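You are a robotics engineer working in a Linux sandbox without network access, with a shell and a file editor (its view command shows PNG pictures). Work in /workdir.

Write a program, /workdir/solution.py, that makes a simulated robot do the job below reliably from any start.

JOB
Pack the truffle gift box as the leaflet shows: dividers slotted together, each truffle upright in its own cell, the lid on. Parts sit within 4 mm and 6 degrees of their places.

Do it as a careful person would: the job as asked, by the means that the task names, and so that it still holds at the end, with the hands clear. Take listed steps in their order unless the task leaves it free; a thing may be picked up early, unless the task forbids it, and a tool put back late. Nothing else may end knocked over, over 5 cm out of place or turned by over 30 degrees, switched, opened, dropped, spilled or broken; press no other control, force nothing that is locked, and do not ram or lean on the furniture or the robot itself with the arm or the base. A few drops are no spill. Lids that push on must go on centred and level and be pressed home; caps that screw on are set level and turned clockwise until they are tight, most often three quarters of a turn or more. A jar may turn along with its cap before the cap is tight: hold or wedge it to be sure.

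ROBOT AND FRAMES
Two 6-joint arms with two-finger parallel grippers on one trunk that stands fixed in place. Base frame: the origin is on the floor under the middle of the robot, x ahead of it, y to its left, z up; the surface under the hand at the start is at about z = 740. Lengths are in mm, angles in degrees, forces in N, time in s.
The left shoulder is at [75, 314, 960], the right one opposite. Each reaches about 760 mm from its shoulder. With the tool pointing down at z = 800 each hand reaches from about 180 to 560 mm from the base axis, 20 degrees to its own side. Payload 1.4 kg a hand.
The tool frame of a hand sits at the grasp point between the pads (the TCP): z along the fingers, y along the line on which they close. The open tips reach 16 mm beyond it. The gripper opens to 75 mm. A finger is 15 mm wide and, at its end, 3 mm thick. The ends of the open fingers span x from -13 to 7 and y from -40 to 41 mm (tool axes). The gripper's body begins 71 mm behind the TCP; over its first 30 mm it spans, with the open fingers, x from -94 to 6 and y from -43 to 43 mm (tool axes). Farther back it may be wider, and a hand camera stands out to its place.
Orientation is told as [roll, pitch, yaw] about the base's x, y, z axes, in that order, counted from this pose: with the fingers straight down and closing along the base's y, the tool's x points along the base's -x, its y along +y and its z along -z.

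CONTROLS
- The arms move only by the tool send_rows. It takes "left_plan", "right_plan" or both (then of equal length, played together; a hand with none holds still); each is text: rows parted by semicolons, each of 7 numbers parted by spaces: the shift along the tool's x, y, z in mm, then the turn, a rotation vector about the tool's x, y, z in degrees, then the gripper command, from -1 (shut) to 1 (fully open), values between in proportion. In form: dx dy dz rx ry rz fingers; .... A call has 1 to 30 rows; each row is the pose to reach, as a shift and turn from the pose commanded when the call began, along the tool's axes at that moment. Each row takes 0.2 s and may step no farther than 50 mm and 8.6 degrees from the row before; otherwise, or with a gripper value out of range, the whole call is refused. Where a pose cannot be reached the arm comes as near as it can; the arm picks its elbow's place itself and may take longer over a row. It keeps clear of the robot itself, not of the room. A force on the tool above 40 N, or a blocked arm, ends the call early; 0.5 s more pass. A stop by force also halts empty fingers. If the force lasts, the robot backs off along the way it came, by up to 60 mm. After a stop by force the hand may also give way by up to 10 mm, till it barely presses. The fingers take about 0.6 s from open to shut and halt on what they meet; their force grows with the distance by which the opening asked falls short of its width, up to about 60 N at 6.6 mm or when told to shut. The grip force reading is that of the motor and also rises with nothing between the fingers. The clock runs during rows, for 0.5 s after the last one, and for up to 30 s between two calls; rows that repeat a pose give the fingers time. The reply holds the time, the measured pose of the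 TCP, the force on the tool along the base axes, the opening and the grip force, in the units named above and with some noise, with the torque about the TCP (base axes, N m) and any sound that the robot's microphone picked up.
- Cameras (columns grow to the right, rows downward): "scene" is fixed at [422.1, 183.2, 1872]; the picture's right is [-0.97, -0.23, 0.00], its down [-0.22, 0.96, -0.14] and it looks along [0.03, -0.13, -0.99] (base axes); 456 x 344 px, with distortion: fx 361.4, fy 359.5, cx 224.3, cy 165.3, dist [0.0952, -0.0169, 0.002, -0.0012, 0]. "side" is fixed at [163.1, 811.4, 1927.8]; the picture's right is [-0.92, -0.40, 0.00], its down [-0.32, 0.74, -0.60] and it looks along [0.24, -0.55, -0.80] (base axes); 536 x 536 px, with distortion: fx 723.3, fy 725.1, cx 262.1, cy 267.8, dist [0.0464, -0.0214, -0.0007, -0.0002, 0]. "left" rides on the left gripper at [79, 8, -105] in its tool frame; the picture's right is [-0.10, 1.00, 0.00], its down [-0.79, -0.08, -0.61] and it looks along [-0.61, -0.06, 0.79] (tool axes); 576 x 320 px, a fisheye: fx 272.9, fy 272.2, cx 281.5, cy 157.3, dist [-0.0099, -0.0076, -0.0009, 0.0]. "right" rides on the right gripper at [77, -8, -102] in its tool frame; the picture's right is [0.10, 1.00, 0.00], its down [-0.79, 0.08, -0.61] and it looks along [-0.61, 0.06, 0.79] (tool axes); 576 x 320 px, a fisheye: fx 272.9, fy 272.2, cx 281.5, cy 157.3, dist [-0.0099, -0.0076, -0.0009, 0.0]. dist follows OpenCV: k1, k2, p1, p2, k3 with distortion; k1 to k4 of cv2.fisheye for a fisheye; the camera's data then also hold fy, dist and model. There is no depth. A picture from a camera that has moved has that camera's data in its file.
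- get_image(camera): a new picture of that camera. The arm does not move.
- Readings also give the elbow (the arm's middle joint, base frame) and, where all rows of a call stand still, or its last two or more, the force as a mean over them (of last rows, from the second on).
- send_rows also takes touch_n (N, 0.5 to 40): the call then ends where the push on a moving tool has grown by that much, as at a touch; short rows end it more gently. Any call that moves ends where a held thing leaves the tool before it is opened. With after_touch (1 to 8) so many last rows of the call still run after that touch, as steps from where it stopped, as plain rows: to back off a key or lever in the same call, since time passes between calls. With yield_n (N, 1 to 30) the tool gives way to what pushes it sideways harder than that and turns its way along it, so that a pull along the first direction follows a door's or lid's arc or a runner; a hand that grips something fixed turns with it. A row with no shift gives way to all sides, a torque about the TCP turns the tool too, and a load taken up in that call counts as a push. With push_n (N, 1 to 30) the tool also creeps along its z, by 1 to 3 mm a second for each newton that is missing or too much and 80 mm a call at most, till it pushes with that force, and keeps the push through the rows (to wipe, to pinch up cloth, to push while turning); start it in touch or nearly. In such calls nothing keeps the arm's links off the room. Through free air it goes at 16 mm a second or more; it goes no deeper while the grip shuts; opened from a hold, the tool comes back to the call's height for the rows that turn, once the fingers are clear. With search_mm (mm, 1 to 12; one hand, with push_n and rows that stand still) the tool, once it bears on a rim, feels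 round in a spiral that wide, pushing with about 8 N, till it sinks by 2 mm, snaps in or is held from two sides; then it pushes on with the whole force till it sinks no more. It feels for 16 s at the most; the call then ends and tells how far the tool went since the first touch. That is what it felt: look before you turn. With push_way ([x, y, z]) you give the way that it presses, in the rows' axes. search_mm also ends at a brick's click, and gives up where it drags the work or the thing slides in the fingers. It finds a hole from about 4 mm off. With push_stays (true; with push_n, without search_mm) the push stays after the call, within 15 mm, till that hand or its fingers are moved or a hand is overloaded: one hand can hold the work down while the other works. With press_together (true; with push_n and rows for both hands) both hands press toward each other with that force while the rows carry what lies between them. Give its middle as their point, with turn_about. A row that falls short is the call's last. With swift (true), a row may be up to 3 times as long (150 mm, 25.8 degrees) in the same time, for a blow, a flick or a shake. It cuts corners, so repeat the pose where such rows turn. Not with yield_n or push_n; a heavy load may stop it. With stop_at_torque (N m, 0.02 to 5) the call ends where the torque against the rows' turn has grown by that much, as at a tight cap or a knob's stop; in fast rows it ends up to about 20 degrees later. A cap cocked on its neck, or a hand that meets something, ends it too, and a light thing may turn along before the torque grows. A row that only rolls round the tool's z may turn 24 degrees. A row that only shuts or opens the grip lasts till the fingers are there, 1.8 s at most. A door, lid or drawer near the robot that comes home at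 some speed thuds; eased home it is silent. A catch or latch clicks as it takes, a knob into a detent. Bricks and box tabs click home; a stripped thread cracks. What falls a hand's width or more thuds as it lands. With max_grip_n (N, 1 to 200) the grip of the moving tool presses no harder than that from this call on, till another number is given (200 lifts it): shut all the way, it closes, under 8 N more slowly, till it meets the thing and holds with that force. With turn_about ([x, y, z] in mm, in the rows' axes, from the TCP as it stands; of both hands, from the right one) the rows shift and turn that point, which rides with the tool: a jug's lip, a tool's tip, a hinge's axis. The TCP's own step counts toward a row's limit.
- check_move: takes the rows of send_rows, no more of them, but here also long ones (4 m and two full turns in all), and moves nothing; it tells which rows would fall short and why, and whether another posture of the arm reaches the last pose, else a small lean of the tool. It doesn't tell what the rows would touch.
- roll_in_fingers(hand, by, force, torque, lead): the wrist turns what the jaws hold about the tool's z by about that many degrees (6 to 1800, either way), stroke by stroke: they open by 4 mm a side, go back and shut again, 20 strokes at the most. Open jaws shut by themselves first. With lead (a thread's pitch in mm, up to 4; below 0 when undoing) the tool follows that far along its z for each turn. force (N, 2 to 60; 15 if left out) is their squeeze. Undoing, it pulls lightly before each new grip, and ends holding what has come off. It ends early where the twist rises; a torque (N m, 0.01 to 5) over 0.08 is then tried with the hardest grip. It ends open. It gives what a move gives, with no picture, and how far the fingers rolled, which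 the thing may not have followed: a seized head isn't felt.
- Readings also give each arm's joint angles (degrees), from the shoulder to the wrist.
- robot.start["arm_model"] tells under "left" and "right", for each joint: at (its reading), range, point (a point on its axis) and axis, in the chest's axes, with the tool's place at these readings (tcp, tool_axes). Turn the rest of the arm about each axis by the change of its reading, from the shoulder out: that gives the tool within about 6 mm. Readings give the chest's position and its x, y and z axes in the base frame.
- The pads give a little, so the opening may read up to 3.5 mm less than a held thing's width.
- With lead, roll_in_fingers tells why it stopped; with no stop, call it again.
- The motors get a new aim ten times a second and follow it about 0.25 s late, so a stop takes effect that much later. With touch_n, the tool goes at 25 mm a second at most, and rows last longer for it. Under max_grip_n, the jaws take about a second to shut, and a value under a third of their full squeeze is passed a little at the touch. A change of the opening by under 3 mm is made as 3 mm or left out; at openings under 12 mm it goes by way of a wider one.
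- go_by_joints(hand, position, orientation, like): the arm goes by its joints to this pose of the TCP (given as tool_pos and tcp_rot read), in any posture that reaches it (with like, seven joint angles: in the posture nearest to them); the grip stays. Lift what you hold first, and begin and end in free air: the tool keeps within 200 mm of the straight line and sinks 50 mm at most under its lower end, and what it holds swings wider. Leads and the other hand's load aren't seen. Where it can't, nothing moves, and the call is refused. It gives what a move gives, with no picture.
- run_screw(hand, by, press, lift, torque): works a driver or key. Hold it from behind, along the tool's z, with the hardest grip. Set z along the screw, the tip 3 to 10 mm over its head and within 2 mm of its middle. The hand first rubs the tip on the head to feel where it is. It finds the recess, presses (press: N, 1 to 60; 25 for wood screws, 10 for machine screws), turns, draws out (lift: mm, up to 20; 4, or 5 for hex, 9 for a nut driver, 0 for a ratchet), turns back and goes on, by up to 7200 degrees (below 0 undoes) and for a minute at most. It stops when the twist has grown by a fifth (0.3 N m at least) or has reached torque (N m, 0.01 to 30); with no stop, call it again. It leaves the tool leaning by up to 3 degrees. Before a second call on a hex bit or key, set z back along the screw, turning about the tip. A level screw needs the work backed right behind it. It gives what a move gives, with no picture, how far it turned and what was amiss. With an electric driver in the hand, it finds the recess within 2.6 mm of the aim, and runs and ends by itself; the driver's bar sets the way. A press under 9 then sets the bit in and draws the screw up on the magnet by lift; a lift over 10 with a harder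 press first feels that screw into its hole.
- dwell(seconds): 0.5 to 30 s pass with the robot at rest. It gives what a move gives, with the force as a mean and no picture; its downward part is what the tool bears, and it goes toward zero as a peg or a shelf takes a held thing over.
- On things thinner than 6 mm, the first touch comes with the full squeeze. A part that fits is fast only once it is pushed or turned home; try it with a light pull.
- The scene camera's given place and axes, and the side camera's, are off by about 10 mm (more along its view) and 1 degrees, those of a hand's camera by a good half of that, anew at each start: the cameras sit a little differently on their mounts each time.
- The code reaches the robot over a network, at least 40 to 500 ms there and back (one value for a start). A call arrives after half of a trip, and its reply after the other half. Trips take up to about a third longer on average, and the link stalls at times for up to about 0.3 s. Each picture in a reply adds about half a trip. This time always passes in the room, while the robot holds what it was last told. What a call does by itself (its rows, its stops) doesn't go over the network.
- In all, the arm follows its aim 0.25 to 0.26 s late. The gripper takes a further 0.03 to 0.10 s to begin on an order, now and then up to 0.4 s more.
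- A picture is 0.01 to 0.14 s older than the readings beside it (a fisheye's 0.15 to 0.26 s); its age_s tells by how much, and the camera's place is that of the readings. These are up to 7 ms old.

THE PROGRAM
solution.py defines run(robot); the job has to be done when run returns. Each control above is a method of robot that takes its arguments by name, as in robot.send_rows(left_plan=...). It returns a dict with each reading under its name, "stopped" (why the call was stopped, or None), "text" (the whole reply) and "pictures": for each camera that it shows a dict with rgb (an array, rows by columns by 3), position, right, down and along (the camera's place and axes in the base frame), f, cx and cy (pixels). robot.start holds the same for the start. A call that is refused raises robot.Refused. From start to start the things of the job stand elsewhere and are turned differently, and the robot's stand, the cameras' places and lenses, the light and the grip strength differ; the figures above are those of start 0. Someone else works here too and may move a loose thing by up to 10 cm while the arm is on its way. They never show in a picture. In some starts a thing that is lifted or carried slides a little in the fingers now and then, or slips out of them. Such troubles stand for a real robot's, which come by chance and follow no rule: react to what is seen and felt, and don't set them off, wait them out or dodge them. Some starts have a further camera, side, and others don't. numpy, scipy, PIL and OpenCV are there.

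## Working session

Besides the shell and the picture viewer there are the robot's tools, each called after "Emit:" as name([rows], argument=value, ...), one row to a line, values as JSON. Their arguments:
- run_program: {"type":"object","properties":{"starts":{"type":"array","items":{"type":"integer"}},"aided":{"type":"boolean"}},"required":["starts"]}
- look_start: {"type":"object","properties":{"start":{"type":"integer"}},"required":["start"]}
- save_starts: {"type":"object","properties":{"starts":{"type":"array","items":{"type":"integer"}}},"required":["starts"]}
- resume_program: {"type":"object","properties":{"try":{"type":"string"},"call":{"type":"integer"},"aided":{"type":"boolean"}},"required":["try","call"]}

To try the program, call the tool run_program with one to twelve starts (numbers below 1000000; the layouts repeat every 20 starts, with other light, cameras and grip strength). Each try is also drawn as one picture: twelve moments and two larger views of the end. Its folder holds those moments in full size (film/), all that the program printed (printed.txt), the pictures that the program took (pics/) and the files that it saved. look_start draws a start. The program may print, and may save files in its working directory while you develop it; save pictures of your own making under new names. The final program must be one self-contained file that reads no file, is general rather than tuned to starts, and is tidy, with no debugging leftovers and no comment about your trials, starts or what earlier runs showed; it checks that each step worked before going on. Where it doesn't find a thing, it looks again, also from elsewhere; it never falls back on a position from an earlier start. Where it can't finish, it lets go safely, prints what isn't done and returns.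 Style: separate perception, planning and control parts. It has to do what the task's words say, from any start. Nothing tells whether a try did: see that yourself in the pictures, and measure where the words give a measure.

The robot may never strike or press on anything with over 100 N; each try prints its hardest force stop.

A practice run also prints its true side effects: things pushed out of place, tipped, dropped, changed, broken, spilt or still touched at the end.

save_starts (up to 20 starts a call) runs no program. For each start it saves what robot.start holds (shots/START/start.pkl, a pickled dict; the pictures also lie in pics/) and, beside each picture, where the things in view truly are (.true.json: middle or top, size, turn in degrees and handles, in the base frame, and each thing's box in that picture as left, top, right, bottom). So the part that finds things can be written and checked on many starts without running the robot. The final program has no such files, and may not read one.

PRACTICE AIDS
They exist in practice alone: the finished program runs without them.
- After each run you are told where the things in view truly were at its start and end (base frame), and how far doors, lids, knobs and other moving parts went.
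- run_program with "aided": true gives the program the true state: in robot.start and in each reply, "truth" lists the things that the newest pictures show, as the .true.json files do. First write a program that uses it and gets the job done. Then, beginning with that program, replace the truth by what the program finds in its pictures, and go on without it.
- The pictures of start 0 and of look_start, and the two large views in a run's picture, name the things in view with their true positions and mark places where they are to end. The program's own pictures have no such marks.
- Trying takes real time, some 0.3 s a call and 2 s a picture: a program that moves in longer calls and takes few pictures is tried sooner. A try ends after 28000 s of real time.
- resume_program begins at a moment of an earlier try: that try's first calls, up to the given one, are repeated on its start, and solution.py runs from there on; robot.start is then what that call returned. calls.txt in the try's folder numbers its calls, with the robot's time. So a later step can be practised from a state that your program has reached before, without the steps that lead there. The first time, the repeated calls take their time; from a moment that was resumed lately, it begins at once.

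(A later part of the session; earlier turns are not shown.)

Emit:
run_program(starts=[1009,1004,3000,3004,3102,3109,3110,3013])

```text
start 1009: the program ran to its end; ended at 921 s after 552 calls; force stops 0; side effects: none; picture: runs/039_start1009/film.png
truly, at the start (base frame, mm): gift box middle [569.0, 27.0, 759.0], turned -61.0 degrees; long divider middle [658.0, 350.0, 759.0], turned -90.0 degrees; long divider middle [698.0, 350.0, 759.0], turned -90.0 degrees; short divider middle [448.0, -275.0, 759.0], turned -90.0 degrees; short divider middle [483.0, -275.0, 759.0], turned -90.0 degrees; short divider middle [518.0, -275.0, 759.0], turned -90.0 degrees; carob truffle middle [468.0, 437.0, 763.0], turned -90.0 degrees; carob truffle middle [468.0, 379.0, 763.0], turned -90.0 degrees; carob truffle middle [468.0, 321.0, 763.0], turned -90.0 degrees; carob truffle middle [468.0, 263.0, 763.0], turned -90.0 degrees; coconut truffle middle [528.0, 437.0, 763.0], turned -90.0 degrees; coconut truffle middle [528.0, 379.0, 763.0], turned -90.0 degrees; coconut truffle middle [528.0, 321.0, 763.0], turned -90.0 degrees; coconut truffle middle [528.0, 263.0, 763.0], turned -90.0 degrees; raspberry truffle middle [588.0, 437.0, 763.0], turned -90.0 degrees; raspberry truffle middle [588.0, 379.0, 763.0], turned -90.0 degrees
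truly, at the end (base frame, mm): gift box middle [404.0, 28.0, 759.0], turned -86.0 degrees; long divider middle [425.0, 29.0, 756.0], turned -86.0 degrees; long divider middle [383.0, 26.0, 756.0], turned -86.0 degrees; short divider middle [404.0, 28.0, 756.0], turned -176.0 degrees; short divider middle [407.0, -15.0, 756.0], turned -177.0 degrees; short divider middle [401.0, 70.0, 756.0], turned -176.0 degrees; carob truffle middle [360.0, 89.0, 760.0], turned -114.0 degrees; carob truffle middle [368.0, -38.0, 760.0], turned -104.0 degrees; carob truffle middle [442.0, 94.0, 760.0], turned -90.0 degrees; carob truffle middle [449.0, -32.0, 760.0], turned -77.0 degrees; coconut truffle middle [392.0, 434.0, 763.0], turned -92.0 degrees; coconut truffle middle [446.0, 10.0, 760.0], turned -101.0 degrees; coconut truffle middle [400.0, 90.0, 760.0], turned -180.0 degrees; coconut truffle middle [409.0, -35.0, 760.0], turned -169.0 degrees; raspberry truffle middle [452.0, 431.0, 763.0], turned -92.0 degrees; raspberry truffle middle [449.0, 373.0, 763.0], turned -92.0 degrees
Trouble (place a coconut truffle): can't find a coconut
Trouble (place a coconut truffle): can't find a coconut
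Trouble (place a coconut truffle): can't find a coconut
Trouble (place a coconut truffle): can't find a coconut
Trouble (place a coconut truffle): can't find a coconut
Not done from place a coconut truffle 9

start 1004: the program ran to its end; ended at 984 s after 649 calls; force stops 0; side effects: none; picture: runs/039_start1004/film.png
truly, at the start (base frame, mm): gift box middle [569.0, 76.0, 759.0], turned -87.0 degrees; long divider middle [658.0, 350.0, 759.0], turned -90.0 degrees; long divider middle [698.0, 350.0, 759.0], turned -90.0 degrees; short divider middle [448.0, -275.0, 759.0], turned -90.0 degrees; short divider middle [483.0, -275.0, 759.0], turned -90.0 degrees; short divider middle [518.0, -275.0, 759.0], turned -90.0 degrees; carob truffle middle [468.0, 437.0, 763.0], turned -90.0 degrees; carob truffle middle [468.0, 379.0, 763.0], turned -90.0 degrees; carob truffle middle [468.0, 321.0, 763.0], turned -90.0 degrees; carob truffle middle [468.0, 263.0, 763.0], turned -90.0 degrees; coconut truffle middle [528.0, 437.0, 763.0], turned -90.0 degrees; coconut truffle middle [528.0, 379.0, 763.0], turned -90.0 degrees; coconut truffle middle [528.0, 321.0, 763.0], turned -90.0 degrees; coconut truffle middle [528.0, 263.0, 763.0], turned -90.0 degrees; raspberry truffle middle [588.0, 437.0, 763.0], turned -90.0 degrees; raspberry truffle middle [588.0, 379.0, 763.0], turned -90.0 degrees
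truly, at the end (base frame, mm): gift box middle [391.0, -106.0, 759.0], turned -89.0 degrees; long divider middle [412.0, -106.0, 756.0], turned -89.0 degrees; long divider middle [370.0, -105.0, 773.0], turned -90.0 degrees; short divider middle [392.0, -106.0, 769.0], turned 179.0 degrees; short divider middle [507.0, -344.0, 759.0], turned -81.0 degrees; short divider middle [538.0, -308.0, 759.0], turned -82.0 degrees; carob truffle middle [330.0, 434.0, 763.0], turned -93.0 degrees; carob truffle middle [327.0, 376.0, 763.0], turned -93.0 degrees; carob truffle middle [324.0, 318.0, 763.0], turned -92.0 degrees; carob truffle middle [322.0, 260.0, 763.0], turned -92.0 degrees; coconut truffle middle [390.0, 432.0, 763.0], turned -93.0 degrees; coconut truffle middle [387.0, 374.0, 763.0], turned -93.0 degrees; coconut truffle middle [384.0, 316.0, 763.0], turned -92.0 degrees; coconut truffle middle [382.0, 258.0, 763.0], turned -92.0 degrees; raspberry truffle middle [449.0, 429.0, 763.0], turned -93.0 degrees; raspberry truffle middle [447.0, 371.0, 763.0], turned -93.0 degrees
Trouble (place a short divider): the short divider doesn't go home
Trouble (place a short divider): the short divider doesn't go home
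Trouble (place a short divider): the box has moved
Trouble (place a short divider): the box has moved
Trouble (place a short divider): the box has moved
Not done from place a short divider 18

start 3000: the program ran to its end; ended at 943 s after 597 calls; force stops 0; side effects: none; picture: runs/039_start3000/film.png
truly, at the start (base frame, mm): gift box middle [569.0, -40.0, 759.0], turned -92.0 degrees; long divider middle [658.0, 350.0, 759.0], turned -90.0 degrees; long divider middle [698.0, 350.0, 759.0], turned -90.0 degrees; short divider middle [448.0, -275.0, 759.0], turned -90.0 degrees; short divider middle [483.0, -275.0, 759.0], turned -90.0 degrees; short divider middle [518.0, -275.0, 759.0], turned -90.0 degrees; carob truffle middle [468.0, 437.0, 763.0], turned -90.0 degrees; carob truffle middle [468.0, 379.0, 763.0], turned -90.0 degrees; carob truffle middle [468.0, 321.0, 763.0], turned -90.0 degrees; carob truffle middle [468.0, 263.0, 763.0], turned -90.0 degrees; coconut truffle middle [528.0, 437.0, 763.0], turned -90.0 degrees; coconut truffle middle [528.0, 379.0, 763.0], turned -90.0 degrees; coconut truffle middle [528.0, 321.0, 763.0], turned -90.0 degrees; coconut truffle middle [528.0, 263.0, 763.0], turned -90.0 degrees; raspberry truffle middle [588.0, 437.0, 763.0], turned -90.0 degrees; raspberry truffle middle [588.0, 379.0, 763.0], turned -90.0 degrees
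truly, at the end (base frame, mm): gift box middle [412.0, 22.0, 759.0], turned -88.0 degrees; long divider middle [433.0, 23.0, 756.0], turned -88.0 degrees; long divider middle [391.0, 22.0, 756.0], turned -87.0 degrees; short divider middle [412.0, 22.0, 756.0], turned -179.0 degrees; short divider middle [414.0, -20.0, 756.0], turned -176.0 degrees; short divider middle [410.0, 65.0, 756.0], turned -178.0 degrees; carob truffle middle [369.0, 84.0, 760.0], turned -113.0 degrees; carob truffle middle [373.0, -42.0, 760.0], turned -103.0 degrees; carob truffle middle [451.0, 87.0, 760.0], turned -95.0 degrees; carob truffle middle [457.0, -39.0, 760.0], turned -80.0 degrees; coconut truffle middle [369.0, 42.0, 760.0], turned -109.0 degrees; coconut truffle middle [454.0, 2.0, 760.0], turned -101.0 degrees; coconut truffle middle [409.0, 84.0, 760.0], turned 178.0 degrees; coconut truffle middle [415.0, -43.0, 760.0], turned -171.0 degrees; raspberry truffle middle [370.0, 0.0, 760.0], turned -106.0 degrees; raspberry truffle middle [452.0, 45.0, 760.0], turned -99.0 degrees

start 3004: the program ran to its end; ended at 1005 s after 604 calls; force stops 0; side effects: none; picture: runs/039_start3004/film.png
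truly, at the start (base frame, mm): gift box middle [569.0, 76.0, 759.0], turned -87.0 degrees; long divider middle [658.0, 350.0, 759.0], turned -90.0 degrees; long divider middle [698.0, 350.0, 759.0], turned -90.0 degrees; short divider middle [448.0, -275.0, 759.0], turned -90.0 degrees; short divider middle [483.0, -275.0, 759.0], turned -90.0 degrees; short divider middle [518.0, -275.0, 759.0], turned -90.0 degrees; carob truffle middle [468.0, 437.0, 763.0], turned -90.0 degrees; carob truffle middle [468.0, 379.0, 763.0], turned -90.0 degrees; carob truffle middle [468.0, 321.0, 763.0], turned -90.0 degrees; carob truffle middle [468.0, 263.0, 763.0], turned -90.0 degrees; coconut truffle middle [528.0, 437.0, 763.0], turned -90.0 degrees; coconut truffle middle [528.0, 379.0, 763.0], turned -90.0 degrees; coconut truffle middle [528.0, 321.0, 763.0], turned -90.0 degrees; coconut truffle middle [528.0, 263.0, 763.0], turned -90.0 degrees; raspberry truffle middle [588.0, 437.0, 763.0], turned -90.0 degrees; raspberry truffle middle [588.0, 379.0, 763.0], turned -90.0 degrees
truly, at the end (base frame, mm): gift box middle [420.0, 18.0, 759.0], turned -84.0 degrees; long divider middle [441.0, 19.0, 756.0], turned -84.0 degrees; long divider middle [399.0, 15.0, 756.0], turned -84.0 degrees; short divider middle [420.0, 17.0, 756.0], turned -175.0 degrees; short divider middle [425.0, -25.0, 756.0], turned -174.0 degrees; short divider middle [416.0, 60.0, 756.0], turned -174.0 degrees; carob truffle middle [373.0, 77.0, 760.0], turned -112.0 degrees; carob truffle middle [386.0, -49.0, 760.0], turned -102.0 degrees; carob truffle middle [455.0, 86.0, 760.0], turned -89.0 degrees; carob truffle middle [468.0, -39.0, 760.0], turned -77.0 degrees; coconut truffle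 middle [379.0, 34.0, 760.0], turned -107.0 degrees; coconut truffle middle [465.0, 2.0, 760.0], turned -99.0 degrees; coconut truffle middle [414.0, 80.0, 760.0], turned -179.0 degrees; coconut truffle middle [427.0, -46.0, 760.0], turned -169.0 degrees; raspberry truffle middle [380.0, -6.0, 760.0], turned -103.0 degrees; raspberry truffle middle [460.0, 44.0, 760.0], turned -98.0 degrees

start 3102: the program ran to its end; ended at 828 s after 571 calls; force stops 0; side effects: none; picture: runs/039_start3102/film.png
truly, at the start (base frame, mm): gift box middle [565.0, 20.0, 759.0], turned -83.0 degrees; long divider middle [658.0, 350.0, 759.0], turned -90.0 degrees; long divider middle [698.0, 350.0, 759.0], turned -90.0 degrees; short divider middle [448.0, -275.0, 759.0], turned -90.0 degrees; short divider middle [483.0, -275.0, 759.0], turned -90.0 degrees; short divider middle [518.0, -275.0, 759.0], turned -90.0 degrees; carob truffle middle [468.0, 437.0, 763.0], turned -90.0 degrees; carob truffle middle [468.0, 379.0, 763.0], turned -90.0 degrees; carob truffle middle [468.0, 321.0, 763.0], turned -90.0 degrees; carob truffle middle [468.0, 263.0, 763.0], turned -90.0 degrees; coconut truffle middle [528.0, 437.0, 763.0], turned -90.0 degrees; coconut truffle middle [528.0, 379.0, 763.0], turned -90.0 degrees; coconut truffle middle [528.0, 321.0, 763.0], turned -90.0 degrees; coconut truffle middle [528.0, 263.0, 763.0], turned -90.0 degrees; raspberry truffle middle [588.0, 437.0, 763.0], turned -90.0 degrees; raspberry truffle middle [588.0, 379.0, 763.0], turned -90.0 degrees
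truly, at the end (base frame, mm): gift box middle [410.0, 14.0, 759.0], turned -90.0 degrees; long divider middle [431.0, 14.0, 756.0], turned -90.0 degrees; long divider middle [388.0, 14.0, 756.0], turned -90.0 degrees; short divider middle [410.0, 13.0, 756.0], turned 180.0 degrees; short divider middle [409.0, -29.0, 756.0], turned 180.0 degrees; short divider middle [410.0, 56.0, 756.0], turned -180.0 degrees; carob truffle middle [370.0, 77.0, 760.0], turned -119.0 degrees; carob truffle middle [368.0, -48.0, 760.0], turned -107.0 degrees; carob truffle middle [451.0, 78.0, 760.0], turned -96.0 degrees; carob truffle middle [451.0, -50.0, 760.0], turned -85.0 degrees; coconut truffle middle [368.0, 36.0, 760.0], turned -113.0 degrees; coconut truffle middle [450.0, -7.0, 760.0], turned -105.0 degrees; coconut truffle middle [410.0, 76.0, 760.0], turned 173.0 degrees; coconut truffle middle [410.0, -49.0, 760.0], turned -175.0 degrees; raspberry truffle middle [368.0, -8.0, 760.0], turned -110.0 degrees; raspberry truffle middle [450.0, 34.0, 760.0], turned -103.0 degrees
Trouble (calibrate the left arm): lost sight of the box

start 3109: the program ran to its end; ended at 1213 s after 869 calls; force stops 0; side effects: none; picture: runs/039_start3109/film.png
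truly, at the start (base frame, mm): gift box middle [569.0, 27.0, 759.0], turned -61.0 degrees; long divider middle [658.0, 350.0, 759.0], turned -90.0 degrees; long divider middle [698.0, 350.0, 759.0], turned -90.0 degrees; short divider middle [448.0, -275.0, 759.0], turned -90.0 degrees; short divider middle [483.0, -275.0, 759.0], turned -90.0 degrees; short divider middle [518.0, -275.0, 759.0], turned -90.0 degrees; carob truffle middle [468.0, 437.0, 763.0], turned -90.0 degrees; carob truffle middle [468.0, 379.0, 763.0], turned -90.0 degrees; carob truffle middle [468.0, 321.0, 763.0], turned -90.0 degrees; carob truffle middle [468.0, 263.0, 763.0], turned -90.0 degrees; coconut truffle middle [528.0, 437.0, 763.0], turned -90.0 degrees; coconut truffle middle [528.0, 379.0, 763.0], turned -90.0 degrees; coconut truffle middle [528.0, 321.0, 763.0], turned -90.0 degrees; coconut truffle middle [528.0, 263.0, 763.0], turned -90.0 degrees; raspberry truffle middle [588.0, 437.0, 763.0], turned -90.0 degrees; raspberry truffle middle [588.0, 379.0, 763.0], turned -90.0 degrees
truly, at the end (base frame, mm): gift box middle [419.0, 31.0, 759.0], turned -86.0 degrees; long divider middle [440.0, 33.0, 756.0], turned -86.0 degrees; long divider middle [398.0, 30.0, 756.0], turned -86.0 degrees; short divider middle [419.0, 31.0, 756.0], turned -177.0 degrees; short divider middle [422.0, -11.0, 756.0], turned -176.0 degrees; short divider middle [416.0, 74.0, 756.0], turned -176.0 degrees; carob truffle middle [374.0, 93.0, 760.0], turned -112.0 degrees; carob truffle middle [382.0, -34.0, 760.0], turned -101.0 degrees; carob truffle middle [456.0, 98.0, 760.0], turned -90.0 degrees; carob truffle middle [465.0, -28.0, 760.0], turned -78.0 degrees; coconut truffle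 middle [377.0, 50.0, 760.0], turned -107.0 degrees; coconut truffle middle [463.0, 14.0, 760.0], turned -100.0 degrees; coconut truffle middle [414.0, 93.0, 760.0], turned 179.0 degrees; coconut truffle middle [423.0, -32.0, 760.0], turned -169.0 degrees; raspberry truffle middle [378.0, 8.0, 760.0], turned -104.0 degrees; raspberry truffle middle [458.0, 56.0, 760.0], turned -97.0 degrees
Trouble (put the lid on): the right hand came down on something
Trouble (put the lid on): the right arm doesn't get there
Trouble (put the lid on): the right arm doesn't get there
Trouble (put the lid on): the right arm doesn't get there
Trouble (put the lid on): the right arm doesn't get there
Not done from put the lid on 1

start 3110: the program ran to its end; ended at 805 s after 534 calls; force stops 0; side effects: none; picture: runs/039_start3110/film.png
truly, at the start (base frame, mm): gift box middle [564.0, 57.0, 759.0], turned -99.0 degrees; long divider middle [658.0, 350.0, 759.0], turned -90.0 degrees; long divider middle [698.0, 350.0, 759.0], turned -90.0 degrees; short divider middle [448.0, -275.0, 759.0], turned -90.0 degrees; short divider middle [483.0, -275.0, 759.0], turned -90.0 degrees; short divider middle [518.0, -275.0, 759.0], turned -90.0 degrees; carob truffle middle [468.0, 437.0, 763.0], turned -90.0 degrees; carob truffle middle [468.0, 379.0, 763.0], turned -90.0 degrees; carob truffle middle [468.0, 321.0, 763.0], turned -90.0 degrees; carob truffle middle [468.0, 263.0, 763.0], turned -90.0 degrees; coconut truffle middle [528.0, 437.0, 763.0], turned -90.0 degrees; coconut truffle middle [528.0, 379.0, 763.0], turned -90.0 degrees; coconut truffle middle [528.0, 321.0, 763.0], turned -90.0 degrees; coconut truffle middle [528.0, 263.0,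 763.0], turned -90.0 degrees; raspberry truffle middle [588.0, 437.0, 763.0], turned -90.0 degrees; raspberry truffle middle [588.0, 379.0, 763.0], turned -90.0 degrees
truly, at the end (base frame, mm): gift box middle [403.0, 13.0, 759.0], turned -91.0 degrees; long divider middle [382.0, 14.0, 756.0], turned -91.0 degrees; long divider middle [424.0, 13.0, 756.0], turned -91.0 degrees; short divider middle [403.0, 13.0, 756.0], turned 178.0 degrees; short divider middle [405.0, 56.0, 756.0], turned 179.0 degrees; short divider middle [402.0, -29.0, 756.0], turned 179.0 degrees; carob truffle middle [444.0, -51.0, 760.0], turned -121.0 degrees; carob truffle middle [447.0, 75.0, 760.0], turned -109.0 degrees; carob truffle middle [361.0, -49.0, 760.0], turned -98.0 degrees; carob truffle middle [365.0, 76.0, 760.0], turned -87.0 degrees; coconut truffle middle [444.0, -9.0, 760.0], turned -115.0 degrees; coconut truffle middle [362.0, 35.0, 760.0], turned -107.0 degrees; coconut truffle middle [402.0, -50.0, 760.0], turned 173.0 degrees; coconut truffle middle [406.0, 76.0, 760.0], turned -177.0 degrees; raspberry truffle middle [445.0, 34.0, 760.0], turned -112.0 degrees; raspberry truffle middle [362.0, -7.0, 760.0], turned -105.0 degrees

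start 3013: the program ran to its end; ended at 793 s after 538 calls; force stops 0; side effects: none; picture: runs/039_start3013/film.png
truly, at the start (base frame, mm): gift box middle [558.0, 17.0, 759.0], turned -55.0 degrees; long divider middle [658.0, 350.0, 759.0], turned -90.0 degrees; long divider middle [698.0, 350.0, 759.0], turned -90.0 degrees; short divider middle [448.0, -275.0, 759.0], turned -90.0 degrees; short divider middle [483.0, -275.0, 759.0], turned -90.0 degrees; short divider middle [518.0, -275.0, 759.0], turned -90.0 degrees; carob truffle middle [468.0, 437.0, 763.0], turned -90.0 degrees; carob truffle middle [468.0, 379.0, 763.0], turned -90.0 degrees; carob truffle middle [468.0, 321.0, 763.0], turned -90.0 degrees; carob truffle middle [468.0, 263.0, 763.0], turned -90.0 degrees; coconut truffle middle [528.0, 437.0, 763.0], turned -90.0 degrees; coconut truffle middle [528.0, 379.0, 763.0], turned -90.0 degrees; coconut truffle middle [528.0, 321.0, 763.0], turned -90.0 degrees; coconut truffle middle [528.0, 263.0, 763.0], turned -90.0 degrees; raspberry truffle middle [588.0, 437.0, 763.0], turned -90.0 degrees; raspberry truffle middle [588.0, 379.0, 763.0], turned -90.0 degrees
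truly, at the end (base frame, mm): gift box middle [408.0, 21.0, 759.0], turned -88.0 degrees; long divider middle [429.0, 22.0, 756.0], turned -88.0 degrees; long divider middle [387.0, 20.0, 756.0], turned -88.0 degrees; short divider middle [408.0, 21.0, 756.0], turned -179.0 degrees; short divider middle [409.0, -22.0, 756.0], turned -178.0 degrees; short divider middle [407.0, 63.0, 756.0], turned -177.0 degrees; carob truffle middle [365.0, 83.0, 760.0], turned -117.0 degrees; carob truffle middle [369.0, -43.0, 760.0], turned -106.0 degrees; carob truffle middle [446.0, 86.0, 760.0], turned -93.0 degrees; carob truffle middle [452.0, -40.0, 760.0], turned -82.0 degrees; coconut truffle middle [365.0, 41.0, 760.0], turned -111.0 degrees; coconut truffle middle [450.0, 2.0, 760.0], turned -103.0 degrees; coconut truffle middle [406.0, 84.0, 760.0], turned 177.0 degrees; coconut truffle middle [409.0, -42.0, 760.0], turned -173.0 degrees; raspberry truffle middle [367.0, -2.0, 760.0], turned -107.0 degrees; raspberry truffle middle [449.0, 44.0, 760.0], turned -101.0 degrees
```

```bash
cd /workdir; wc -l src/*.py; ls runs | tail -10; cat dev/n.sh; cat dev/lib.py | head -80
```

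```text
     8 src/05_head.py
   108 src/10_geom.py
    38 src/20_kin.py
   269 src/25_shapes.py
   166 src/30_view.py
   108 src/35_fit.py
    50 src/40_find.py
   204 src/45_eye.py
   203 src/50_survey.py
   206 src/55_plan.py
   193 src/60_arm.py
   487 src/70_skills.py
   232 src/80_job.py
  2272 total
036_start1016
036_start1017
039_start1004
039_start1009
039_start3000
039_start3004
039_start3013
039_start3102
039_start3109
039_start3110
# n.sh run from to : compact notes
awk -v a=$2 -v b=$3 '$1>=a && $1<=b' /workdir/runs/$1/notes.txt | grep -v -e " peak " -e " colour " -e checkpoint | sed -E 's/^ *([0-9]+) +[0-9]+ /\1 /; s/\[ +/[/g; s/ +\]/]/g; s/  +/ /g; s/ None$//; s/([0-9]\.[0-9])[0-9]([] ])/\1\2/g' | cut -c1-${4:-170}
import glob,pickle,json,sys
_src=''.join(open(f).read() for f in sorted(glob.glob('/workdir/src/*.py')))
open('/tmp/_all.py','w').write(_src)
exec(compile(_src,'/tmp/_all.py','exec'))
np.set_printoptions(precision=2,suppress=True,linewidth=170)
def load(s): return pickle.load(open(f'/workdir/shots/{s}/start.pkl','rb'))
def from_rpy(a): return Rotation.from_euler('xyz',a,degrees=True).as_matrix()@FINGERS_DOWN
def read_pose(d,h): return pose(d[h+'_tool_pos'],from_rpy(d[h+'_tcp_rot']))
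def draw(view,pts,sc=2,cols=None,crop=None):
    im=cv2.resize(view.rgb[...,::-1],None,fx=sc,fy=sc,interpolation=cv2.INTER_CUBIC)
    if not isinstance(pts,list): pts=[pts]
    for k,P in enumerate(pts):
        c=(cols or [(0,255,0),(255,0,255),(255,255,0),(0,0,255),(255,0,0)])[k%5]
        for u in view.pixels(P):
            x,y=np.rint((u+.5)*sc-.5).astype(int)
            if 0<=x<im.shape[1] and 0<=y<im.shape[0]: im[y:y+1+(sc>2),x:x+1+(sc>2)]=c
    if view.fisheye: im=im[::-1,::-1].copy()
    if crop: im=im[int(crop[1]*sc):int(crop[3]*sc),int(crop[0]*sc):int(crop[2]*sc)]
    return im
def sheet(ims,cols,out='/tmp/a.png'):
    H=max(i.shape[0] for i in ims);W=max(i.shape[1] for i in ims)
    ims=[cv2.copyMakeBorder(i,0,H-i.shape[0],0,W-i.shape[1],0) for i in ims]
    while len(ims)%cols: ims.append(ims[0]*0)
    cv2.imwrite(out,np.vstack([np.hstack(ims[i:i+cols]) for i in range(0,len(ims),cols)]))
class ShapeFit(Fit):
    """place(x)-> list of Edges in camera frames; for identification only"""
    def __init__(s,views,place,spread):
        Fit.__init__(s,[(v,e,None) for v,e in zip(views,place(np.zeros(len(spread))))],spread);s.place=place;s.views=views
    def _outlines(s,x,stride=1): return [v.outline(e.points,e.tangents) for v,e in zip(s.views,s.place(x))]
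    def _jacobian(s,at,normals):
        return np.stack([((np.vstack([v.pixels(e.points) for v,e in zip(s.views,s.place(s.x+0.01*d))])-at)*normals).sum(1)/0.01 for d in np.eye(len(s.x))],1)
NOM={'left':pose([79,7.8,-105],rot([-28.37,-31.35,91.73])),'right':pose([79,-7.8,-104.2],rot([-30.53,-27.72,81.08]))}
def note(*a,**k): pass
KIND={'gift box':BOX,'long divider':LONG_DIVIDER,'short divider':SHORT_DIVIDER}
def true_things(log):
    """all things ever listed, by rounded position (for static scenes)"""
    out={}
    for e in log:
        for t in e['truth'] or []:
            out[(t['name'],tuple(t['centre']))]=t
    return list(out.values())
def true_part(t):
    n=t['name'];sh=KIND.get(n) or (TRUFFLE if 'truffle' in n else LID if 'lid' in n else None)
    return sh and (sh,flat_pose(*t['centre'][:2],t['foot_top_z'][0],t['yaw']))
def logged_view(e):
    v=View(e['pic']);st=e['state'][e['cam']]
    for hull in hand_hulls(e['read'][e['cam']+'_gripper_width']): v.hide(apply(inverse(st['mount']),hull),3)
    v.pose=st['pose']@st['mount'];return v
def show_fit(fit,sc=1.5):
    ims={}
    for (view,_,_),(at,_),shown,good in zip(fit.sights,fit._outlines(fit.x),fit.shown,fit.matched):
        im=ims.setdefault(id(view.rgb),cv2.resize(view.rgb[...,::-1],None,fx=sc,fy=sc,interpolation=cv2.INTER_CUBIC))
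        for u,g in zip(at[shown],good[shown]):
            x,y=np.rint((u+.5)*sc-.5).astype(int);im[y:y+2,x:x+2]=(0,255,0) if g else (0,0,255)
    return [i[::-1,::-1] for i in ims.values()]
def restore(path,robot=None):
    class U(pickle.Unpickler):
        def persistent_load(s,k): return robot if k=='robot' else {} if k=='reply' else globals()[k]
    return U(open(path,'rb')).load()[1]
def site_of(L):
    s=Site(L['shape'],globals()[L['shape']]); s.pose=L['pose']; s.things=[Thing(k,globals()[n],T) for k,n,T in L['things']]; return s
class StubArm:
    def __init__(s,e): s.hand=e['cam']; s.pose=e['state'][s.hand]['pose']; s.opening=e['read'][s.hand+'_gripper_width']; s.load=None
    def correct(s,c): s.pose=displaced(s.pose,c)
def stub_eye(e):
    eye=Eye.__new__(Eye); eye.arm=StubArm(e); eye.mount=e['state'][e['cam']]['mount']; eye.picture=lambda:View(e['pic'])
    for sh,T in held_of(e.get('look',{'held':[]})): eye.arm.load=Thing('x',sh,None); eye.arm.load.held=T
    return eye
def held_of(L): return [(globals()[n],T) for n,T in L['held']]
MAT=TRAY
def looks(r,cam='left'):
    L=load_log(r)
    return [e for e in L if e['cam']==cam and e.get('look') and e['look']['result'] is not None]
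def posed(e,grey=None):
    v=logged_view(e); v.pose=e['look']['result']
    if grey is not None: v.grey=grey
    return v
def grey_of(E): return tray_colour([posed(e) for e in E if e['look']['shape'] in('TRAY','MAT')][:3])
def tell(site): return [(t.kind[:3],*(site.pose@t.place)[:3,3].round().astype(int).tolist())+(() if t.shape is TRUFFLE else ('az%d'%np.degrees(np.arctan2(*(site.pose[:3,:3]@t.shape.axis)[1::-1])),'t%d'%np.degrees(np.arccos(t.shape.axis[2])))) for t in site.truffles]
PAL=np.array([(40,70,140),(255,255,255),(180,80,255),(200,0,0),(120,200,120),(60,160,60),(0,220,220)],np.uint8)
```

```bash
cd /workdir; cat runs/039_start1004/printed.txt | head -40; wc -l runs/039_start1004/notes.txt; cut -c1-200 runs/039_start1004/notes.txt | head -150
```

```text
Trouble (place a short divider): the short divider doesn't go home
Trouble (place a short divider): the short divider doesn't go home
Trouble (place a short divider): the box has moved
Trouble (place a short divider): the box has moved
Trouble (place a short divider): the box has moved
Not done from place a short divider 18
1222 runs/039_start1004/notes.txt
   0    0 checkpoint 26 call 0
   0    0 step wake the right arm
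   2    2 move right [ 279.7 -310.9  870.2] [-0.3 -0.9  0.2 -0.2  0.3 -0.2] [ 2.7 -0.7  0.4] 75.00 None
   3    3 move right [ 279.7 -309.9  870.2] [-0.15  0.55  0.1  -0.1   0.05  0.1 ] [-1.1  0.5 -0.5] 19.70 None
   5    5 move right [ 279.1 -310.5  870.3] [-0.75 -0.05  0.2  -0.   -0.05 -0.1 ] [1.7 0.  0.6] 44.70 None
   7    7 move right [ 279.5 -310.2  870.3] [-0.35  0.25  0.2  -0.   -0.05 -0.  ] [-2.3 -0.2 -0.7] 74.70 None
   8   10 mount right 1.00 [ -4.99   3.07 -10.01   0.29   0.15  -0.05]
   8   10 checkpoint 25 call 8
   8   10 step wake the left arm
  10   13 move left [279.8 308.9 869.8] [-0.2 -1.1 -0.2 -0.3  0.1 -0.2] [ 0.2  0.2 -0.8] 75.00 None
  11   14 move left [279.8 309.4 869.7] [-0.1  -0.05 -0.2  -0.05  0.15 -0.1 ] [-0.6 -0.3 -0.6] 20.10 None
  13   16 move left [279.5 309.3 869.7] [-0.4  -0.15 -0.2  -0.05 -0.15 -0.1 ] [ 1.2 -0.9  0.1] 45.10 None
  15   18 move left [280.  309.8 869.7] [ 0.1   0.35 -0.2  -0.15 -0.15 -0.  ] [-2.5  0.1 -0.3] 75.00 None
  16   20 mount left 1.00 [-4.42 -3.2   7.49  0.58 -0.05  0.04]
  16   20 checkpoint 24 call 16
  16   20 step find the box, the lid and the trays
  17   37 checkpoint 23 call 17
  17   37 step calibrate the left arm
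  18   43 move left [493.1  98.1 849.7] [-0.08  1.5  -0.3   0.13  0.05  0.39] [ 2.6 -1.2  0.2] 75.00 None
  19   44 locate left box 0.81 [-5.74  3.34 -3.17 -0.55 -0.33  1.75]
  20   46 move left [563.7  154.7  828.15] [ 0.79  0.2   0.93 -0.03 -0.24 -0.28] [-6.3  2.3 -0.3] 30.40 None
  21   50 locate left box 0.92 [68.63 26.11 -0.39  0.96 -0.84 -0.44]
  22   52 move left [581.9   92.2  800.41] [-0.51  2.81  1.52  0.62 -0.19 -0.48] [-6.2  2.9  1.9] 30.40 None
  23   53 locate left box 0.91 [ 1.91  2.53 -0.12 -1.63  0.4  -0.19]
  24   55 move left [584.5   87.9  780.87] [ 0.3   0.03 -0.16  0.27 -0.27  0.08] [ 2.1 -1.3 -0.5] 30.40 None
  25   57 move left [583.7   86.1  780.07] [-0.5  -1.77 -0.96 -0.3   0.03  0.28] [ 1.4 -0.3  0.4] 8.20 None
  26   62 move left [396.    94.   780.27] [ 0.94 -2.   -2.94 -0.21  0.23  0.58] [ 3.8 -2.  -1.1] 8.30 None
  27   63 move left [395.5   94.3  780.87] [ 0.44 -1.7  -2.34 -0.21  0.23  0.48] [ 2.4 -0.9 -0.9] 20.30 None
  28   64 move left [395.3   92.5  828.17] [-0.2  -1.8  -2.7   0.09  0.2   0.13] [ 0.1  1.1 -0.8] 20.30 None
  29   66 move left [340.    61.2  849.17] [ 0.87 -0.72 -0.83  0.3   0.07  0.8 ] [ 2.6 -1.9 -0.3] 75.00 None
  30   67 locate left box 0.92 [ 2.4  14.04  0.12 -0.36  0.95  0.52]
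  31   69 move left [369.2   44.6  851.82] [ 1.42 -1.21  1.82 -0.3  -0.16 -0.1 ] [-3.6  2.4  0.9] 75.00 None
  32   70 locate left box 0.95 [-3.29  1.16  0.03  0.63  0.22 -0.3 ]
  32   70 learn left [ 1.29 -0.54  0.09  5.25 -2.26 -0.84  0.01 -0.01 -0.02] 0.32
  33   72 move left [434.94  65.41 831.48] [ 0.54 -0.75  1.52 -0.18 -0.38  0.15] [-4.6  2.4  0.3] 75.00 None
  34   74 locate left box 0.87 [-1.67 -0.24 -0.    0.3   0.19  0.04]
  34   74 learn left [ 1.27 -0.19  1.83  5.77 -2.03 -0.72  0.12  1.59  1.78] 0.46
  35   77 move left [365.42 -18.58 828.83] [-0.99 -0.75 -1.21 -0.27  0.72 -0.57] [-1.1  0.6 -1.5] 75.00 None
  36   78 locate left box 0.90 [ 2.57 -1.   -0.17 -2.06 -0.28 -0.07]
  36   78 learn left [ 1.22 -0.2   2.12  5.27 -1.72 -1.4  -1.87  0.24  0.39] 1.62
  36   78 checkpoint 22 call 36
  36   78 step calibrate the right arm
  37   80 move left [278.56 310.65 869.72] [-1.44  0.65 -0.24  0.39 -0.32  0.33] [-2.4  0.  -0.6] 75.00 None
  38   83 move right [371.5 -26.5 851.7] [ 0.83  1.33  1.7   0.46 -0.53 -0.22] [-0.6 -1.7  0.3] 74.70 None
  39   84 locate right box 0.92 [-15.49  -1.84   1.37  -1.04  -1.79   2.07]
  40   87 locate right box 0.92 [-0.04  0.02 -0.01 -0.14  0.03 -0.03]
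  40   87 learn right [ 2.68  0.02 -0.    8.64  7.51 -1.35 -0.   -0.    0.  ] 0.67
  41   89 move right [360.42  55.04 831.12] [-0.96  1.11  1.14  0.21  0.07  0.7 ] [-3.2 -4.4 -0.3] 74.70 None
  42   90 locate right box 0.89 [-1.81 -0.28 -0.   -1.51  0.38  0.15]
  42   90 learn right [ 2.61  0.24  0.17  8.28  7.48 -2.1   0.17 -0.38  0.2 ] 0.88
  43   93 move right [433.93 -27.32 827.17] [-1.59 -2.21 -2.94 -0.45  0.38 -0.38] [ 4.1  2.4 -1.3] 74.70 None
  44   95 locate right box 0.87 [ 0.88  0.04 -0.18 -1.1  -0.16  0.25]
  44   95 learn right [ 2.71  0.16 -0.45  9.02  7.21 -2.48  0.18  0.48 -0.5 ] 1.01
  44   95 checkpoint 21 call 44
  44   95 step place a long divider
  45   98 move right [ 280.76 -309.6   870.29] [ 0.77  0.39  0.32  0.37 -0.21  0.56] [ 3.4 -0.2 -0.7] 74.70 None
  46  100 move left [487.67 382.11 870.38] [ 0.03 -0.39  0.39  0.21  0.05  0.32] [-4.  -0.9 -1.1] 75.00 None
  47  102 locate left left tray 0.97 [ 2.23  8.27 -0.94  2.5  -0.8  -0.21]
  48  104 move left [457.56 335.5  868.24] [-1.3  -0.84 -1.85 -0.66  0.71 -0.53] [ 3.2  0.1 -0.1] 75.00 None
  49  108 locate left left tray 0.98 [ 2.93 -1.85 -0.07 -0.73  0.03 -1.11]
  50  111 move left [501.68 288.13 871.24] [ 0.75 -0.07  1.26 -0.29 -0.41 -0.33] [-5.   0.4 -0.6] 75.00 None
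  51  113 locate left left tray 0.98 [-2.33 -1.83 -0.12 -0.29  0.04  0.6 ]
  51  114 bar 0.87 [77.7  0.4  8. ] 90.00 157.50
  51  116 fit long divider 0.66 [ 0.76  1.78 -0.23 -3.11]
  51  117 bar 0.81 [120.2  20.4   8. ] 93.00 157.58
  51  117 fit long divider 0.56 [-0.87  1.48  0.75 -2.79]
  51  119 peak 0.83 [-114.8   27.9    8. ]
  51  119 fit truffle 0.86 [-0.33  0.47  0.   -0.  ]
  51  119 flavour carob 1.00 [221.48   0.     0.    18.87   0.     0.     0.  ]
  51  119 fit carob 0.77 [-0.25 -0.02  0.   -0.  ]
  51  120 fit carob 0.72 [-0.04 -0.05 -0.    0.  ]
  51  120 fit carob 0.69 [-0.21 -0.05  0.    0.  ]
  51  120 fit carob 0.66 [-0.16 -0.01  0.    0.  ]
  51  120 fit carob 0.70 [-0.17  0.03 -0.    0.  ]
  51  120 fit carob 0.69 [-0.18  0.09 -0.   -0.  ]
  51  120 fit carob 0.67 [-0.2   0.09 -0.   -0.  ]
  51  120 fit carob 0.63 [-0.24  0.06 -0.    0.  ]
  51  120 fit carob 0.64 [-0.2   0.08 -0.    0.  ]
  51  120 fit carob 0.64 [-0.21  0.1   0.    0.  ]
  51  120 fit carob 0.69 [-0.19  0.07 -0.   -0.  ]
  51  120 fit carob 0.63 [-0.17  0.03  0.   -0.  ]
  51  120 fit carob 0.59 [-0.15  0.02 -0.   -0.  ]
  51  120 fit carob 0.60 [-0.11  0.03 -0.   -0.  ]
  51  120 fit carob 0.59 [-0.22  0.01  0.    0.  ]
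  51  121 fit carob 0.61 [-0.17 -0.03  0.    0.  ]
  51  121 fit carob 0.63 [-0.19 -0.21  0.   -0.  ]
  51  121 fit carob 0.64 [-0.13 -0.32  0.   -0.  ]
  51  121 fit carob 0.64 [-0.14 -0.18 -0.   -0.  ]
  51  121 fit carob 0.63 [-0.16 -0.14  0.   -0.  ]
  51  121 fit carob 0.69 [-0.1  -0.21  0.    0.  ]
  51  121 fit carob 0.68 [-0.12 -0.08 -0.   -0.  ]
  51  121 fit carob 0.69 [-0.1  -0.12  0.   -0.  ]
  51  121 fit carob 0.72 [-0.09 -0.09 -0.    0.  ]
  51  121 stance 0.86 0.77
  51  121 peak 0.83 [-114.8  -29.6    8. ]
  51  121 fit truffle 0.86 [-0.37  0.07  0.    0.  ]
  51  121 flavour carob 1.00 [222.52   0.74   0.    15.9    0.     0.     0.  ]
  51  121 fit carob 0.70 [-0.27  0.01  0.   -0.  ]
  51  121 fit carob 0.64 [-0.12  0.08 -0.    0.  ]
  51  121 fit carob 0.66 [-0.22  0.07 -0.    0.  ]
  51  122 fit carob 0.66 [-0.24  0.07 -0.   -0.  ]
  51  122 fit carob 0.58 [-0.31  0.02 -0.    0.  ]
  51  122 fit carob 0.57 [-0.34  0.02  0.    0.  ]
  51  122 fit carob 0.62 [-0.23  0.25 -0.    0.  ]
  51  122 fit carob 0.59 [-0.26  0.47  0.    0.  ]
  51  122 fit carob 0.63 [-0.32  0.43 -0.   -0.  ]
  51  122 fit carob 0.61 [-0.16  0.19  0.   -0.  ]
  51  122 fit carob 0.61 [-0.17  0.18 -0.   -0.  ]
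  51  122 fit carob 0.60 [-0.11  0.03 -0.   -0.  ]
  51  122 fit carob 0.59 [-0.08  0.07 -0.   -0.  ]
  51  122 fit carob 0.63 [-0.24  0.01  0.    0.  ]
  51  122 fit carob 0.62 [-0.16 -0.01  0.    0.  ]
  51  123 fit carob 0.67 [-0.19 -0.06  0.    0.  ]
  51  123 fit carob 0.66 [-0.15 -0.07  0.   -0.  ]
  51  123 fit carob 0.67 [-0.13 -0.06 -0.   -0.  ]
  51  123 fit carob 0.69 [-0.16 -0.05  0.   -0.  ]
  51  123 fit carob 0.67 [-0.16 -0.06 -0.    0.  ]
  51  123 fit carob 0.72 [-0.15 -0.16  0.   -0.  ]
  51  123 fit carob 0.73 [-0.21 -0.06 -0.   -0.  ]
  51  123 fit carob 0.72 [-0.2  -0.02  0.   -0.  ]
  51  123 fit carob 0.72 [-0.15 -0.04 -0.   -0.  ]
  51  123 stance 0.86 0.73
  51  123 peak 0.80 [-114.8  -87.1    8. ]
  51  123 fit truffle 0.88 [-0.6  -0.28  0.    0.  ]
  51  123 flavour carob 1.00 [178.79   1.11   0.    15.83   0.     0.     0.  ]
  51  123 fit carob 0.71 [ 0.13  0.1  -0.    0.  ]
  51  123 fit carob 0.70 [ 0.02  0.14 -0.    0.  ]
  51  123 fit carob 0.70 [-0.01  0.07 -0.   -0.  ]
  51  124 fit carob 0.67 [-0.1   0.04 -0.    0.  ]
  51  124 fit carob 0.62 [-0.08 -0.02  0.    0.  ]
  51  124 fit carob 0.60 [-0.22 -0.01 -0.    0.  ]
  51  124 fit carob 0.60 [-0.05  0.15  0.    0.  ]
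  51  124 fit carob 0.62 [-0.24  0.23 -0.    0.  ]
  51  124 fit carob 0.59 [-0.87  0.66 -0.    0.  ]
  51  124 fit carob 0.55 [-1.76  1.15 -0.    0.  ]
  51  124 fit carob 0.57 [-0.37  0.1   0.    0.  ]
  51  124 fit carob 0.52 [-0.14  0.05  0.    0.  ]
  51  124 fit carob 0.55 [-0.47  0.05  0.    0.  ]
  51  124 fit carob 0.55 [-0.21  0.02  0.    0.  ]
  51  124 fit carob 0.57 [-0.32 -0.    0.    0.  ]
  51  124 fit carob 0.67 [-0.42  0.06 -0.   -0.  ]
  51  124 fit carob 0.67 [-0.25 -0.13  0.   -0.  ]
  51  125 fit carob 0.74 [-0.33  0.02  0.   -0.  ]
  51  125 fit carob 0.76 [-0.25 -0.23  0.   -0.  ]
  51  125 fit carob 0.72 [-0.1  -0.26  0.   -0.  ]
  51  125 fit carob 0.77 [ 0.04 -0.06 -0.   -0.  ]
  51  125 fit carob 0.69 [-0.02  0.06  0.   -0.  ]
  51  125 fit carob 0.69 [ 0.04  0.04  0.   -0.  ]
  51  125 fit carob 0.74 [ 0.05  0.09  0.   -0.  ]
  51  125 stance 0.88 0.77
```

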